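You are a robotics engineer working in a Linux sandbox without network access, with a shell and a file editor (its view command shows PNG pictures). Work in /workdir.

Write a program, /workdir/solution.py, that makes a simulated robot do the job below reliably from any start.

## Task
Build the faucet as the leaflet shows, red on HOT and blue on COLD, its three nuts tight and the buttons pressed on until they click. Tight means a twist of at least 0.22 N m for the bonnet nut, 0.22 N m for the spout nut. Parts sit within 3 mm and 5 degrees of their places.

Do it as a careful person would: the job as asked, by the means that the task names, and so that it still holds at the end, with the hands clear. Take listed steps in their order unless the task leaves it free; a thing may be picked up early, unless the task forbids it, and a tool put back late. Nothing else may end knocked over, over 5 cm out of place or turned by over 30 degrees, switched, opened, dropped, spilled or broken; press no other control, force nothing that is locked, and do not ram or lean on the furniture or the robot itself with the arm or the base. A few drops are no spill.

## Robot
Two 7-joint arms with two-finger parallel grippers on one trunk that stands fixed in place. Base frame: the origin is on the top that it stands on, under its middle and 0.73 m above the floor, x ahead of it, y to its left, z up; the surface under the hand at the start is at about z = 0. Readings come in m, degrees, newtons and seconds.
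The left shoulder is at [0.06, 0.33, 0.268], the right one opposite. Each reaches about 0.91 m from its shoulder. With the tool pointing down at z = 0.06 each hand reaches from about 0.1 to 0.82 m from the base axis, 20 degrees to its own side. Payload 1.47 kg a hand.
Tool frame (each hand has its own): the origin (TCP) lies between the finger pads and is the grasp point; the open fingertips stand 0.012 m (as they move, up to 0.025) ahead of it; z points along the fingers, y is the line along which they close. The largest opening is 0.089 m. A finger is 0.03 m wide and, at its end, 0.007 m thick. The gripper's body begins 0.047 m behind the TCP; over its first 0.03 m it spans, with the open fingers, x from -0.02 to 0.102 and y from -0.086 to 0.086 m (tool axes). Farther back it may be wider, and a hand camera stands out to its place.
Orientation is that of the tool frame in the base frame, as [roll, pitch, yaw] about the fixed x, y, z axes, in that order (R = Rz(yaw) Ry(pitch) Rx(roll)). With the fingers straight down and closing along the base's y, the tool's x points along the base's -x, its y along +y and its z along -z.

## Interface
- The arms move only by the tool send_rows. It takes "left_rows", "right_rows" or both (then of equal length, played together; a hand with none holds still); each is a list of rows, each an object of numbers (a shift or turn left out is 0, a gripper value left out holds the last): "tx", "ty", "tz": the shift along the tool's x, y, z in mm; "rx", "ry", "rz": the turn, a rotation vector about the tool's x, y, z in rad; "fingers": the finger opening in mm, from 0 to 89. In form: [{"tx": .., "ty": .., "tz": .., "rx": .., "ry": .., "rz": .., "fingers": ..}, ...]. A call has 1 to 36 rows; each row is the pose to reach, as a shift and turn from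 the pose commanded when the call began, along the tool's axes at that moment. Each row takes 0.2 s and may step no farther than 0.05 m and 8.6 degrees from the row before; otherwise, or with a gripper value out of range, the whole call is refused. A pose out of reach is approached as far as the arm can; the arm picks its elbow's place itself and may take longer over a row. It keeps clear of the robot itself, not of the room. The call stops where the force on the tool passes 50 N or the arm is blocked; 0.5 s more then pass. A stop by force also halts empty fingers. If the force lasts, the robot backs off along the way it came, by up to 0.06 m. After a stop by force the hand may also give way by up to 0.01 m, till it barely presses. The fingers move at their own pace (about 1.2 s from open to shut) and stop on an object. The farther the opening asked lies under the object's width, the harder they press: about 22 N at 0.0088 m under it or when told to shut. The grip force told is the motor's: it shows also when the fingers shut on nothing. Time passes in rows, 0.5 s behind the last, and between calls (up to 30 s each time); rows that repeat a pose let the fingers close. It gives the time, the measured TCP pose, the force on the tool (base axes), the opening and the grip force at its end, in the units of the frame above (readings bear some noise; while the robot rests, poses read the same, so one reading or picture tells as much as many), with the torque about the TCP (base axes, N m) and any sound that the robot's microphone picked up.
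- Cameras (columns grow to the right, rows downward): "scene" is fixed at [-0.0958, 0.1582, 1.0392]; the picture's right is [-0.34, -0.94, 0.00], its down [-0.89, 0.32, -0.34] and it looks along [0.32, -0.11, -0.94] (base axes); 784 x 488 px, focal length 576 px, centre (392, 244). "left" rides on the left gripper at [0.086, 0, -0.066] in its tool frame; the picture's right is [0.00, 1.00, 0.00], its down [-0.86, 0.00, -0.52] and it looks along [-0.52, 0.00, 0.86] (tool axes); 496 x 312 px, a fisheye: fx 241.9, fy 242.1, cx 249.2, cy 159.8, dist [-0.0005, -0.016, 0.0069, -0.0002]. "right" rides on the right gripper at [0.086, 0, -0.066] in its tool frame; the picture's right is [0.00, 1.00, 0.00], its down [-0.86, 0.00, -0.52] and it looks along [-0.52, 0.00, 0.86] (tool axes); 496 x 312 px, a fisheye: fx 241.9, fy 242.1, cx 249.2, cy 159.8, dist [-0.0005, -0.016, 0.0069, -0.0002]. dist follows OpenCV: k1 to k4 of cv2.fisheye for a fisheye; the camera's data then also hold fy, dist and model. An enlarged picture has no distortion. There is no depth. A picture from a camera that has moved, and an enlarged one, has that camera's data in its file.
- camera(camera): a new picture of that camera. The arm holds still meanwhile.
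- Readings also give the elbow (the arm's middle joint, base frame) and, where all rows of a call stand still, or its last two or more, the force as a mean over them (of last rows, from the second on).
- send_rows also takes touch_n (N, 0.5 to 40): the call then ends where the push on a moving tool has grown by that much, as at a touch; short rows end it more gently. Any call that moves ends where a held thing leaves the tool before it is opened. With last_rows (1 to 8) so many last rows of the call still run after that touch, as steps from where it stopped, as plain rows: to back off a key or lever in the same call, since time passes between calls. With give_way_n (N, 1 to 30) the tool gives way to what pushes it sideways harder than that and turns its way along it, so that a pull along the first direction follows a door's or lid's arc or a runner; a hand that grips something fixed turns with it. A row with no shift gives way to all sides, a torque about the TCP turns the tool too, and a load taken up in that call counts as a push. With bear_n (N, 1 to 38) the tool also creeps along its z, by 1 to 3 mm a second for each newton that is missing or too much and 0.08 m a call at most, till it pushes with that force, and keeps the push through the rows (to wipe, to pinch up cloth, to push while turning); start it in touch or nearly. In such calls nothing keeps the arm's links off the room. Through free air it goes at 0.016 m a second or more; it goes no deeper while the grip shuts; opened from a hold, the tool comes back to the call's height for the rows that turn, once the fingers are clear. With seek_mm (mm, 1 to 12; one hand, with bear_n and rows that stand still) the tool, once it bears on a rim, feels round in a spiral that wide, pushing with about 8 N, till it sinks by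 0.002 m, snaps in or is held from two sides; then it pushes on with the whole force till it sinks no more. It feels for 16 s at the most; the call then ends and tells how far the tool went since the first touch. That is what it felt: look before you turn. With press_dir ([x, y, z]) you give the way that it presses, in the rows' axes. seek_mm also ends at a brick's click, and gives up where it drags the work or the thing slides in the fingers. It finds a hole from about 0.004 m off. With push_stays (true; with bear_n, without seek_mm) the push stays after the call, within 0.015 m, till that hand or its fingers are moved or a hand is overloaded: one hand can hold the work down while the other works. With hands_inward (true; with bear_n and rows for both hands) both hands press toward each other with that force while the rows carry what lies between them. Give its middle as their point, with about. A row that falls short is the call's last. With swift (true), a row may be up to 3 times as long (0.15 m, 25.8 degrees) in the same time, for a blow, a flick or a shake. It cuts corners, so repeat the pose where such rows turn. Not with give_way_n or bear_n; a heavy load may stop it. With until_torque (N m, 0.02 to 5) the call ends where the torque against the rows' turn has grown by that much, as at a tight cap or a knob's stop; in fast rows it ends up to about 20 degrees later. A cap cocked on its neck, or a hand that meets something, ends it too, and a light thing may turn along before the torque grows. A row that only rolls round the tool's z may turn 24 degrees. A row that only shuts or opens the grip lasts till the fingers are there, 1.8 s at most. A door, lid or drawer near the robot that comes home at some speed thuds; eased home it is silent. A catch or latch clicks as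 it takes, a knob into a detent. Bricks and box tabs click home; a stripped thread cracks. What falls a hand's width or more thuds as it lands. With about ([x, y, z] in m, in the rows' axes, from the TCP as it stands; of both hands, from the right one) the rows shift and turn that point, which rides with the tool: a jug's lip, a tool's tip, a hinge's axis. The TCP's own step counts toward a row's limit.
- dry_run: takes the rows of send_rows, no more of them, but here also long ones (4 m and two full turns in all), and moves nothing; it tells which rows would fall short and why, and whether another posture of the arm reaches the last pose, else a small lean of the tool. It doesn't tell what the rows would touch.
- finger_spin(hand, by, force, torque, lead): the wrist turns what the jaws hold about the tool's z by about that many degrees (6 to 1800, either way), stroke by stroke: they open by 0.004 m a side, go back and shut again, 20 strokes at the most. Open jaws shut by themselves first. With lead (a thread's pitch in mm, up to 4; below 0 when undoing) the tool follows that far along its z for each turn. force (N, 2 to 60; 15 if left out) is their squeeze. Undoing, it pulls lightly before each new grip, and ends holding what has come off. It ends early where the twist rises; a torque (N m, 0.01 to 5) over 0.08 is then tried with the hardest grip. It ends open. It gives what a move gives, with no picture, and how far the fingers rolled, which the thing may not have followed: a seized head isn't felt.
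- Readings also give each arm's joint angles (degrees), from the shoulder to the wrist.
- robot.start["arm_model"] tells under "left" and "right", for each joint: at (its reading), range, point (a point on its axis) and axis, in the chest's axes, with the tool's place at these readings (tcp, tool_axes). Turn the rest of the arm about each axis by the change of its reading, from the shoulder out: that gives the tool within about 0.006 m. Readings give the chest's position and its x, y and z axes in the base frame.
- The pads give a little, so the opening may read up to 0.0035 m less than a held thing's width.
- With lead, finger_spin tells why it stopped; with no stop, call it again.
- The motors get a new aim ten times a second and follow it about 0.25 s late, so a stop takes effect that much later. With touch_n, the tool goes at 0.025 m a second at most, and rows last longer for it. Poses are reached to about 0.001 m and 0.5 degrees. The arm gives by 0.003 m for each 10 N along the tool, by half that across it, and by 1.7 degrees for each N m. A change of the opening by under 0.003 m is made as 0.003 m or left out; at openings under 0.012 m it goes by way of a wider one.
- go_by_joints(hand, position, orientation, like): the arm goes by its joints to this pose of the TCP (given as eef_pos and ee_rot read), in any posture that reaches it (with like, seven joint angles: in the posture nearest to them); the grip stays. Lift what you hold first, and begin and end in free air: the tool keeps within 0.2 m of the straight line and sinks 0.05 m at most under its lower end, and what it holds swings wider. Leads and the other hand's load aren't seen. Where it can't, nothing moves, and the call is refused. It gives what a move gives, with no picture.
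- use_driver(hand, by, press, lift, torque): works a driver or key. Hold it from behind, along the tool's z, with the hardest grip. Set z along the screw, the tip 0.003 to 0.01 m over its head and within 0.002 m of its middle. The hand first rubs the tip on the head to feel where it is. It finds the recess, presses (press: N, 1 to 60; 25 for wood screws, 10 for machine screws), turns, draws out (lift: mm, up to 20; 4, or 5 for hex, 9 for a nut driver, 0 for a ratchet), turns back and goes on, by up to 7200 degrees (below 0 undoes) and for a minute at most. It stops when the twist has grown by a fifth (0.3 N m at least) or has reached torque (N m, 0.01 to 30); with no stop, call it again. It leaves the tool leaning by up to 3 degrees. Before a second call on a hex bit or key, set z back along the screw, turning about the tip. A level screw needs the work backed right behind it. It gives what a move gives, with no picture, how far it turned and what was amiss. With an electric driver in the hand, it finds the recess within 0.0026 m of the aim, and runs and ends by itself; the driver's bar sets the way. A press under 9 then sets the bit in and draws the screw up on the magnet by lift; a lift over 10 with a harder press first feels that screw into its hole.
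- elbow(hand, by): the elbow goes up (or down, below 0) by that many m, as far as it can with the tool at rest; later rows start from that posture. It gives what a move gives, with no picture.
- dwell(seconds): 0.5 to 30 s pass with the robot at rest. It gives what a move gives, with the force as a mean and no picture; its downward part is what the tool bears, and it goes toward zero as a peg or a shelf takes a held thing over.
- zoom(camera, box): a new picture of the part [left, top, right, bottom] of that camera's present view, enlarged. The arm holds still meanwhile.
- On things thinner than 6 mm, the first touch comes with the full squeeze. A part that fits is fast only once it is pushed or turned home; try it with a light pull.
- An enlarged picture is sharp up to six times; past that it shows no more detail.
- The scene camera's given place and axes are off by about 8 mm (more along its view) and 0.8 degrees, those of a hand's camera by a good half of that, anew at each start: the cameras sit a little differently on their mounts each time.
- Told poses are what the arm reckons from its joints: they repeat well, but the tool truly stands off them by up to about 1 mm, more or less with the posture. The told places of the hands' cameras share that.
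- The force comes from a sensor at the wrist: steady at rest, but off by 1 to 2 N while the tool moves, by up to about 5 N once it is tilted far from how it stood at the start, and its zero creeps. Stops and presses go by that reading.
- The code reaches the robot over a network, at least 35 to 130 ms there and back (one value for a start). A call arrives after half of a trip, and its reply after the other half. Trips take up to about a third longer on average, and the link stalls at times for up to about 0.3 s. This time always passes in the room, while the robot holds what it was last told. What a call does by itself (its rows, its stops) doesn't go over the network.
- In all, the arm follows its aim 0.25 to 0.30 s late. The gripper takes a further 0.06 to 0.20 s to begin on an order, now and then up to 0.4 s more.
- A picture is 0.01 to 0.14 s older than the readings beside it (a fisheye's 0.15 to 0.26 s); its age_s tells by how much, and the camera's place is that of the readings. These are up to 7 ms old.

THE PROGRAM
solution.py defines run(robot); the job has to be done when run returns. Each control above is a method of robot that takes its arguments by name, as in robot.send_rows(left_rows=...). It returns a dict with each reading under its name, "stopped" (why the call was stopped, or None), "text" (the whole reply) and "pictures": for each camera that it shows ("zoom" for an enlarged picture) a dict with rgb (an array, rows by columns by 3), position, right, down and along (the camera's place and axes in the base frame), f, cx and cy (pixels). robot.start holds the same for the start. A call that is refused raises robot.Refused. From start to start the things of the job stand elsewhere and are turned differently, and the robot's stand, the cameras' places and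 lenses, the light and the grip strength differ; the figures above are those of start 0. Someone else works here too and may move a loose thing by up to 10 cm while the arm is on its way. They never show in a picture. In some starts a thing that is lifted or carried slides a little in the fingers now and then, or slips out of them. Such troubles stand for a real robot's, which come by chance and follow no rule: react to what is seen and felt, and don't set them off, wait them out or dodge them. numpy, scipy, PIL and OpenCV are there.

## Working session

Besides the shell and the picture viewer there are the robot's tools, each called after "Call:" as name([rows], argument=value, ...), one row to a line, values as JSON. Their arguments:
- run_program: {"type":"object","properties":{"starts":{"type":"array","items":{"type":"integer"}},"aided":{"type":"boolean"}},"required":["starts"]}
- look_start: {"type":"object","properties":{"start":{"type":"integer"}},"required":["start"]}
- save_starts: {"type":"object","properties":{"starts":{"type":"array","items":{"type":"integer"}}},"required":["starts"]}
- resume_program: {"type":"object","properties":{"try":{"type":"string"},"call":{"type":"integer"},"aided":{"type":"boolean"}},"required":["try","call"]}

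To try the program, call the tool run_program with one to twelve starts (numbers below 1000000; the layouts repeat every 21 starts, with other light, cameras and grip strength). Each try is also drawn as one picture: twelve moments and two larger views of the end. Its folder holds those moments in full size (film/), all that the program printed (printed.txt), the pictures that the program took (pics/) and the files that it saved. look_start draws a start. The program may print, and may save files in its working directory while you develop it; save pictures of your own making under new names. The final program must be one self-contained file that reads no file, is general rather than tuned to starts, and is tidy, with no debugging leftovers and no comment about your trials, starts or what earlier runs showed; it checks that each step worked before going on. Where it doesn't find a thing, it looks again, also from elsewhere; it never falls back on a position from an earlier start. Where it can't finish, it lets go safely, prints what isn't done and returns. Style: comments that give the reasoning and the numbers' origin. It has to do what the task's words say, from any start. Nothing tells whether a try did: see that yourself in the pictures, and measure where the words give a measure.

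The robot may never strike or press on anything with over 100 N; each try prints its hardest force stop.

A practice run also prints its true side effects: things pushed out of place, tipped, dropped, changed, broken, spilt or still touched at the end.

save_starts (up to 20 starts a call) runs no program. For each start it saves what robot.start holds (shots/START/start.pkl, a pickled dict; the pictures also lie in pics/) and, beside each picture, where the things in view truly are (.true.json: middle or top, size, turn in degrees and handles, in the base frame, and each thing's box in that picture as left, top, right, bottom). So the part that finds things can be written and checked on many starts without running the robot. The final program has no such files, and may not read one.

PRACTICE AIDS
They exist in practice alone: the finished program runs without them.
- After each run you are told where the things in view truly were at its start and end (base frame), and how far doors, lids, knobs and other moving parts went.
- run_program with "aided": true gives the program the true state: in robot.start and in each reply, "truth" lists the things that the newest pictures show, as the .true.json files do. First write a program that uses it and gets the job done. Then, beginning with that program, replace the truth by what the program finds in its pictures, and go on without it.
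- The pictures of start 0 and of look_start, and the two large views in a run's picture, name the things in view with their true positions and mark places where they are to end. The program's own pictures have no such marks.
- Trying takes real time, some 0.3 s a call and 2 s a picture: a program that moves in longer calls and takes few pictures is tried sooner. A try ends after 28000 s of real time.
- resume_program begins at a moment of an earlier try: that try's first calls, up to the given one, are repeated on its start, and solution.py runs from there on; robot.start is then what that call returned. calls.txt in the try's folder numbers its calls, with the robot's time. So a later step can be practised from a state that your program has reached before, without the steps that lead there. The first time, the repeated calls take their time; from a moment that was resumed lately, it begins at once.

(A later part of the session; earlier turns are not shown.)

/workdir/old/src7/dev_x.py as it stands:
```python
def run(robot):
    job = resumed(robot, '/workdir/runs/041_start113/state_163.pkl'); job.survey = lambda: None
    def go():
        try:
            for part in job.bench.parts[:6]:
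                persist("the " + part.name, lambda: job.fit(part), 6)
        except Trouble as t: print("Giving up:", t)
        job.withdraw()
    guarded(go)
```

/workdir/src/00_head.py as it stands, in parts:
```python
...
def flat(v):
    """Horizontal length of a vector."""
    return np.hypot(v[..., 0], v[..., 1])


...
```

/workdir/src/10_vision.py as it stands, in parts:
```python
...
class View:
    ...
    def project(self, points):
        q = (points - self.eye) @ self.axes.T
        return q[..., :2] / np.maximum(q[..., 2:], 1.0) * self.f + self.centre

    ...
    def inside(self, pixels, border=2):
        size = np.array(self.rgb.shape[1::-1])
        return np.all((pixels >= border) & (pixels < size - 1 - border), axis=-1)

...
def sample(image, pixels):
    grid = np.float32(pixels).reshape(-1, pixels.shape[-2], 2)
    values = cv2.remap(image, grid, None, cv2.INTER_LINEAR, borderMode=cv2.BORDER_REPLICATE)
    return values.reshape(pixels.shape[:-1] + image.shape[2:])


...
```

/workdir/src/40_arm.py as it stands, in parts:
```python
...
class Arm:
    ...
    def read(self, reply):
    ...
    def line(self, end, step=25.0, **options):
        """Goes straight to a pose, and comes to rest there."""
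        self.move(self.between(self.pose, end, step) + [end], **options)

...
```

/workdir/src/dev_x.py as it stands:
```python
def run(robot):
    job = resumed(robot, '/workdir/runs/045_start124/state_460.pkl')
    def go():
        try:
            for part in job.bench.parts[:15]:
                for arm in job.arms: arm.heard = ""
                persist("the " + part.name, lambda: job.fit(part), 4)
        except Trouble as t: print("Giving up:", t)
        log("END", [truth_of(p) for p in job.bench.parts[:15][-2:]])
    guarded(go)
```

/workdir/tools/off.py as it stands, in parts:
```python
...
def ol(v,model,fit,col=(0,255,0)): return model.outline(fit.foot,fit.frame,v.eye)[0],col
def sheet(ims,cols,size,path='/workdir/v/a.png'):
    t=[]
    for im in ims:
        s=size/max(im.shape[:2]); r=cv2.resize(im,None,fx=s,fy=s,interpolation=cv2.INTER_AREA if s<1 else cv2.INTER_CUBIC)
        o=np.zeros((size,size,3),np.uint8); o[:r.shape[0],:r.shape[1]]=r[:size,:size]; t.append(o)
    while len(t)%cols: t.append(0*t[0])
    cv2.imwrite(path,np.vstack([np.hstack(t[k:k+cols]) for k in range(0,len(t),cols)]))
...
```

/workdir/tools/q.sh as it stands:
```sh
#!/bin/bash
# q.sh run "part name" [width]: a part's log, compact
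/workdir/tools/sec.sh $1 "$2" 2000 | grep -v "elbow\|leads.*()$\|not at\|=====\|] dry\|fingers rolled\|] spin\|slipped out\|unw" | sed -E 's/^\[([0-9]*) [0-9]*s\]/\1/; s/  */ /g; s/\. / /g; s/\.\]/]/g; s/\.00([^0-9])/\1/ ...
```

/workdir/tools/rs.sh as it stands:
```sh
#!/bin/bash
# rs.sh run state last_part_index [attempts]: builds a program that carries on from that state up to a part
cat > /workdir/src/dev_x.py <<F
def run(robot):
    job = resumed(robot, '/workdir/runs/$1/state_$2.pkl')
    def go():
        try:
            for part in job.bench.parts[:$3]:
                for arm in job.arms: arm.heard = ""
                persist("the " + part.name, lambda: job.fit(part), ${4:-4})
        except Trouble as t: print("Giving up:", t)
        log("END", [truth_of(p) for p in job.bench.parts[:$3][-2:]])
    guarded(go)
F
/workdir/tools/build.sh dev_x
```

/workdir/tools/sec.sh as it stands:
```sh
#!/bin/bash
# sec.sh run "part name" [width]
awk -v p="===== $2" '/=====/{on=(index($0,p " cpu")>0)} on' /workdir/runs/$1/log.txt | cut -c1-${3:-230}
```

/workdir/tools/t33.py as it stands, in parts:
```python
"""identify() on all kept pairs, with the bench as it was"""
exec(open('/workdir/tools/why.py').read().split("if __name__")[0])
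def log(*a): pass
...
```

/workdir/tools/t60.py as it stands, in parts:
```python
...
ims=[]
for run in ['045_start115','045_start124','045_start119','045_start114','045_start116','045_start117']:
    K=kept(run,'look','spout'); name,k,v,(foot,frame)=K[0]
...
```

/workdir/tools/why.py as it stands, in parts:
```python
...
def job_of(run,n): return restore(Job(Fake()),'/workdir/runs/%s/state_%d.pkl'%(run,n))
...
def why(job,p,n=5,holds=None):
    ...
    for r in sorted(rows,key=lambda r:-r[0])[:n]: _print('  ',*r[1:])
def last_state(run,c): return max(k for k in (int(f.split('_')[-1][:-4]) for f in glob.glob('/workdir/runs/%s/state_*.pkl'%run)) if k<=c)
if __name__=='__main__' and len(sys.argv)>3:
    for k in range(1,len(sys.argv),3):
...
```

Call:
resume_program(try="045_start124", call=460, aided=true)

```text
start 124: the program ran to its end; ended at 1207 s after 43 calls; force stops 2, the hardest at 58 N; side effects: none; picture: runs/047_start124/film.png
truly, at the start (base frame, m): cover plate middle [0.197, 0.021, 0.007], turned -75.0 degrees; valve seal middle [0.189, -0.139, 0.007], turned -105.0 degrees; hot cartridge middle [0.044, 0.095, 0.037], turned -116.0 degrees; valve shroud middle [0.265, -0.201, 0.025], turned -81.0 degrees; cross handle middle [0.406, 0.159, 0.008], turned -58.0 degrees; valve seal middle [0.097, -0.235, 0.007], turned -107.0 degrees; cold cartridge middle [0.088, 0.184, 0.037], turned -116.0 degrees; valve shroud middle [0.119, -0.16, 0.025], turned -73.0 degrees; cross handle middle [0.405, 0.263, 0.008], turned -19.0 degrees; spray diverter middle [0.066, 0.139, 0.022], turned -116.0 degrees; bearing ring middle [0.38, -0.343, 0.004], turned -58.0 degrees; swivel spout middle [0.398, 0.423, 0.056], turned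 -88.0 degrees; bonnet nut middle [0.258, 0.197, 0.009], turned -94.0 degrees; hot button middle [0.422, -0.194, 0.006], turned -85.0 degrees; bonnet nut middle [0.226, 0.283, 0.009], turned -81.0 degrees; cold button middle [0.338, -0.197, 0.006], turned -115.0 degrees
truly, at the end (base frame, m): cover plate middle [0.31, -0.001, 0.07], turned -90.0 degrees; valve seal middle [0.31, 0.102, 0.08], turned -100.0 degrees; valve shroud middle [0.31, -0.102, 0.102], turned -66.0 degrees; cross handle middle [0.31, -0.102, 0.135], turned -90.0 degrees; cold cartridge middle [0.31, -0.102, 0.119], turned -96.0 degrees; valve shroud middle [0.31, 0.102, 0.102], turned -83.0 degrees; cross handle middle [0.31, 0.102, 0.135], turned -90.0 degrees; spray diverter middle [0.31, 0.0, 0.116], turned -89.0 degrees; bearing ring middle [0.31, 0.0, 0.081], turned -4.0 degrees; swivel spout middle [0.228, 0.003, 0.127], turned -92.0 degrees; bonnet nut middle [0.31, 0.102, 0.109], turned -119.0 degrees; hot button middle [0.422, -0.194, 0.006], turned -85.0 degrees; bonnet nut middle [0.31, -0.102, 0.109], turned -137.0 degrees; cold button middle [0.338, -0.197, 0.006], turned -115.0 degrees; spout nut middle [0.31, 0.0, 0.128], turned -82.0 degrees; leaflet middle [0.591, -0.003, 0.133], turned -88.0 degrees
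```

```bash
cd /workdir; tools/q.sh 047_start124 "hot handle" 170; tools/q.sh 047_start124 "cold handle" 170
```

```text
466 plan left ([405 261 103] 28 0 0) end 0 pitch 0 44
469 look 0.73 [405 262 -0.6] off [-0 0.9 -0.6] yaw 70 73
472 gripped 44 28 [0.4 0.9 1.4]
476 in hand 0.61 shift [-0 0.4 0.1] gap 44 TRUE shift [-0.8 -0 -0.3] tilt 0
478 lowered [0 0.2 147] force [0.2 1.4 0.2] (-45 0.10 0.30) TRUE shift [-0.5 -0.5 -1.2] tilt 2
479 reply (the left tool went since the first touch: [-0.0004, -0.0002, 0.0001] stopped in row 2 (left hand): it sank and bears again, or is held from two sides)
479 sought [-0.5 0.1 126] force [0.8 1.2 1.3]
481 lowered [-0.5 -0.1 126] force [0.3 1.1 1.5] (-45 0.20 0.60) TRUE shift [-0.3 -1.1 -0.5] tilt 2
486 on post 0.55 [-1.2 0.2 -0.6] best (0.55 [308 101 126]) yaw 0.06 (([406 159 8] 0 -58 0) ([310 102 135] 127 -90 0))
487 plan left ([406 157 103] -8.48 0 0) end 0 pitch 0 17
490 look 0.71 [405 158 -0.1] off [-0.6 0.6 -0.1] yaw 32 36
493 gripped 44 27 [0.4 0.6 1]
497 in hand 0.69 shift [0.2 0.3 0.5] gap 44 TRUE shift [-0.5 -0.7 0.2] tilt 0
499 lowered [0.1 0.3 126] force [0.2 1.5 2.7] (-45 -0.10 0.10) TRUE shift [-0.6 -0.5 -0.1] tilt 0
503 on post 0.52 [-0.8 0.1 -1.1] best (0.52 [309 -102 125]) yaw -0.06 (([310 -102 135] 127 -90 0) ([310 102 135] 127 -90 0))
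503 END ((([310 -102 135] 127 -90 0) ([310 102 135] 127 -90 0)) (([310 -102 135] 127 -90 0) ([310 102 135] 127 -90 0)))
```

```bash
cd /workdir; ls shots | tr '\n' ' '; cat > tools/t66.py <<'E'
exec(open('/workdir/tools/why.py').read().split("if __name__")[0])
# top-down mosaic of the right side from the survey views
ims=[]
for run in ['045_start114','045_start117','045_start119','045_start121','045_start124','041_start110']:
    job=job_of(run,min(int(f.split('_')[-1][:-4]) for f in glob.glob('/workdir/runs/%s/state_*.pkl'%run)))
    V=[v for vs in job.first_views.values() for v in vs]
    ys,xs=np.meshgrid(np.arange(-200,-720,-1.3),np.arange(680,-100,-1.3)); P=np.stack([xs,ys,0*xs],-1)
    out=np.zeros(P.shape,np.uint8); best=np.full(xs.shape,1e9)
    for v in V:
        px=v.project(P); d=np.where(v.inside(px),flat(P-v.eye),1e9); m=d<best; out[m]=sample(v.rgb,px)[m]; best=np.minimum(best,d)
    out=np.ascontiguousarray(out[...,::-1])
    for y in (-300,-400,-500,-600): cv2.line(out,(int((-200-y)/1.3),0),(int((-200-y)/1.3),600),(0,255,0),1)
    cv2.putText(out,run[4:],(4,18),0,0.6,(0,255,0),2); ims.append(out[:, :400])
cv2.imwrite('/workdir/v/a.png',np.vstack([np.hstack(ims[:3]),np.hstack(ims[3:])]))
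E
python3 tools/t66.py
```

```text
0 1 10 11 12 13 14 15 16 17 18 19 2 3 4 5 6 7 8 9 
```

View /workdir/v/a.png

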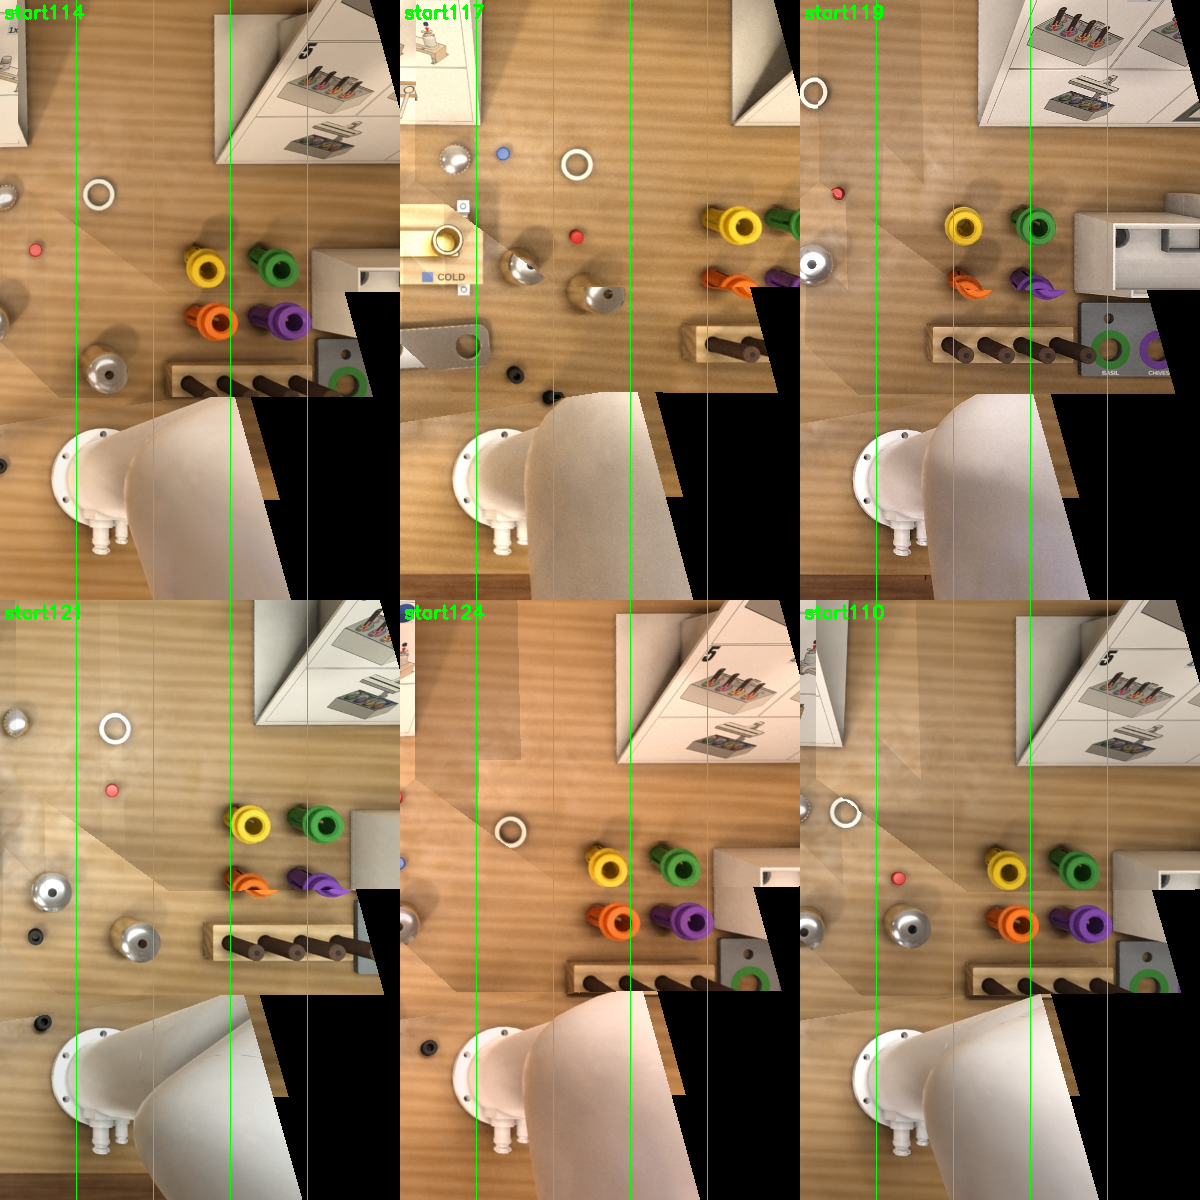

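```bash
cd /workdir; wc -l src/*.py; cat tools/build.sh; free -m
```

```text
    70 src/00_head.py
   395 src/10_vision.py
   195 src/20_kit.py
   121 src/30_room.py
   126 src/35_holds.py
   258 src/40_arm.py
   289 src/45_bench.py
    69 src/50_move.py
   212 src/55_look.py
   288 src/60_handle.py
   229 src/70_job.py
    11 src/90_run.py
    86 src/dev.py
    30 src/dev_drop.py
     3 src/dev_run.py
    23 src/dev_survey.py
    10 src/dev_x.py
  2415 total
#!/bin/bash
# build.sh [dev run file]  (no argument: final program)
cd /workdir
if [ -n "$1" ]; then cat src/[0-9]*.py src/dev.py src/$1.py > solution.py; else cat src/[0-9]*.py | python3 tools/strip_log.py > solution.py; fi
python3 -c "import ast;ast.parse(open('solution.py').read())"
               total        used        free      shared  buff/cache   available
Mem:            3984         369        3454          13         396        3615
Swap:              0           0           0
```

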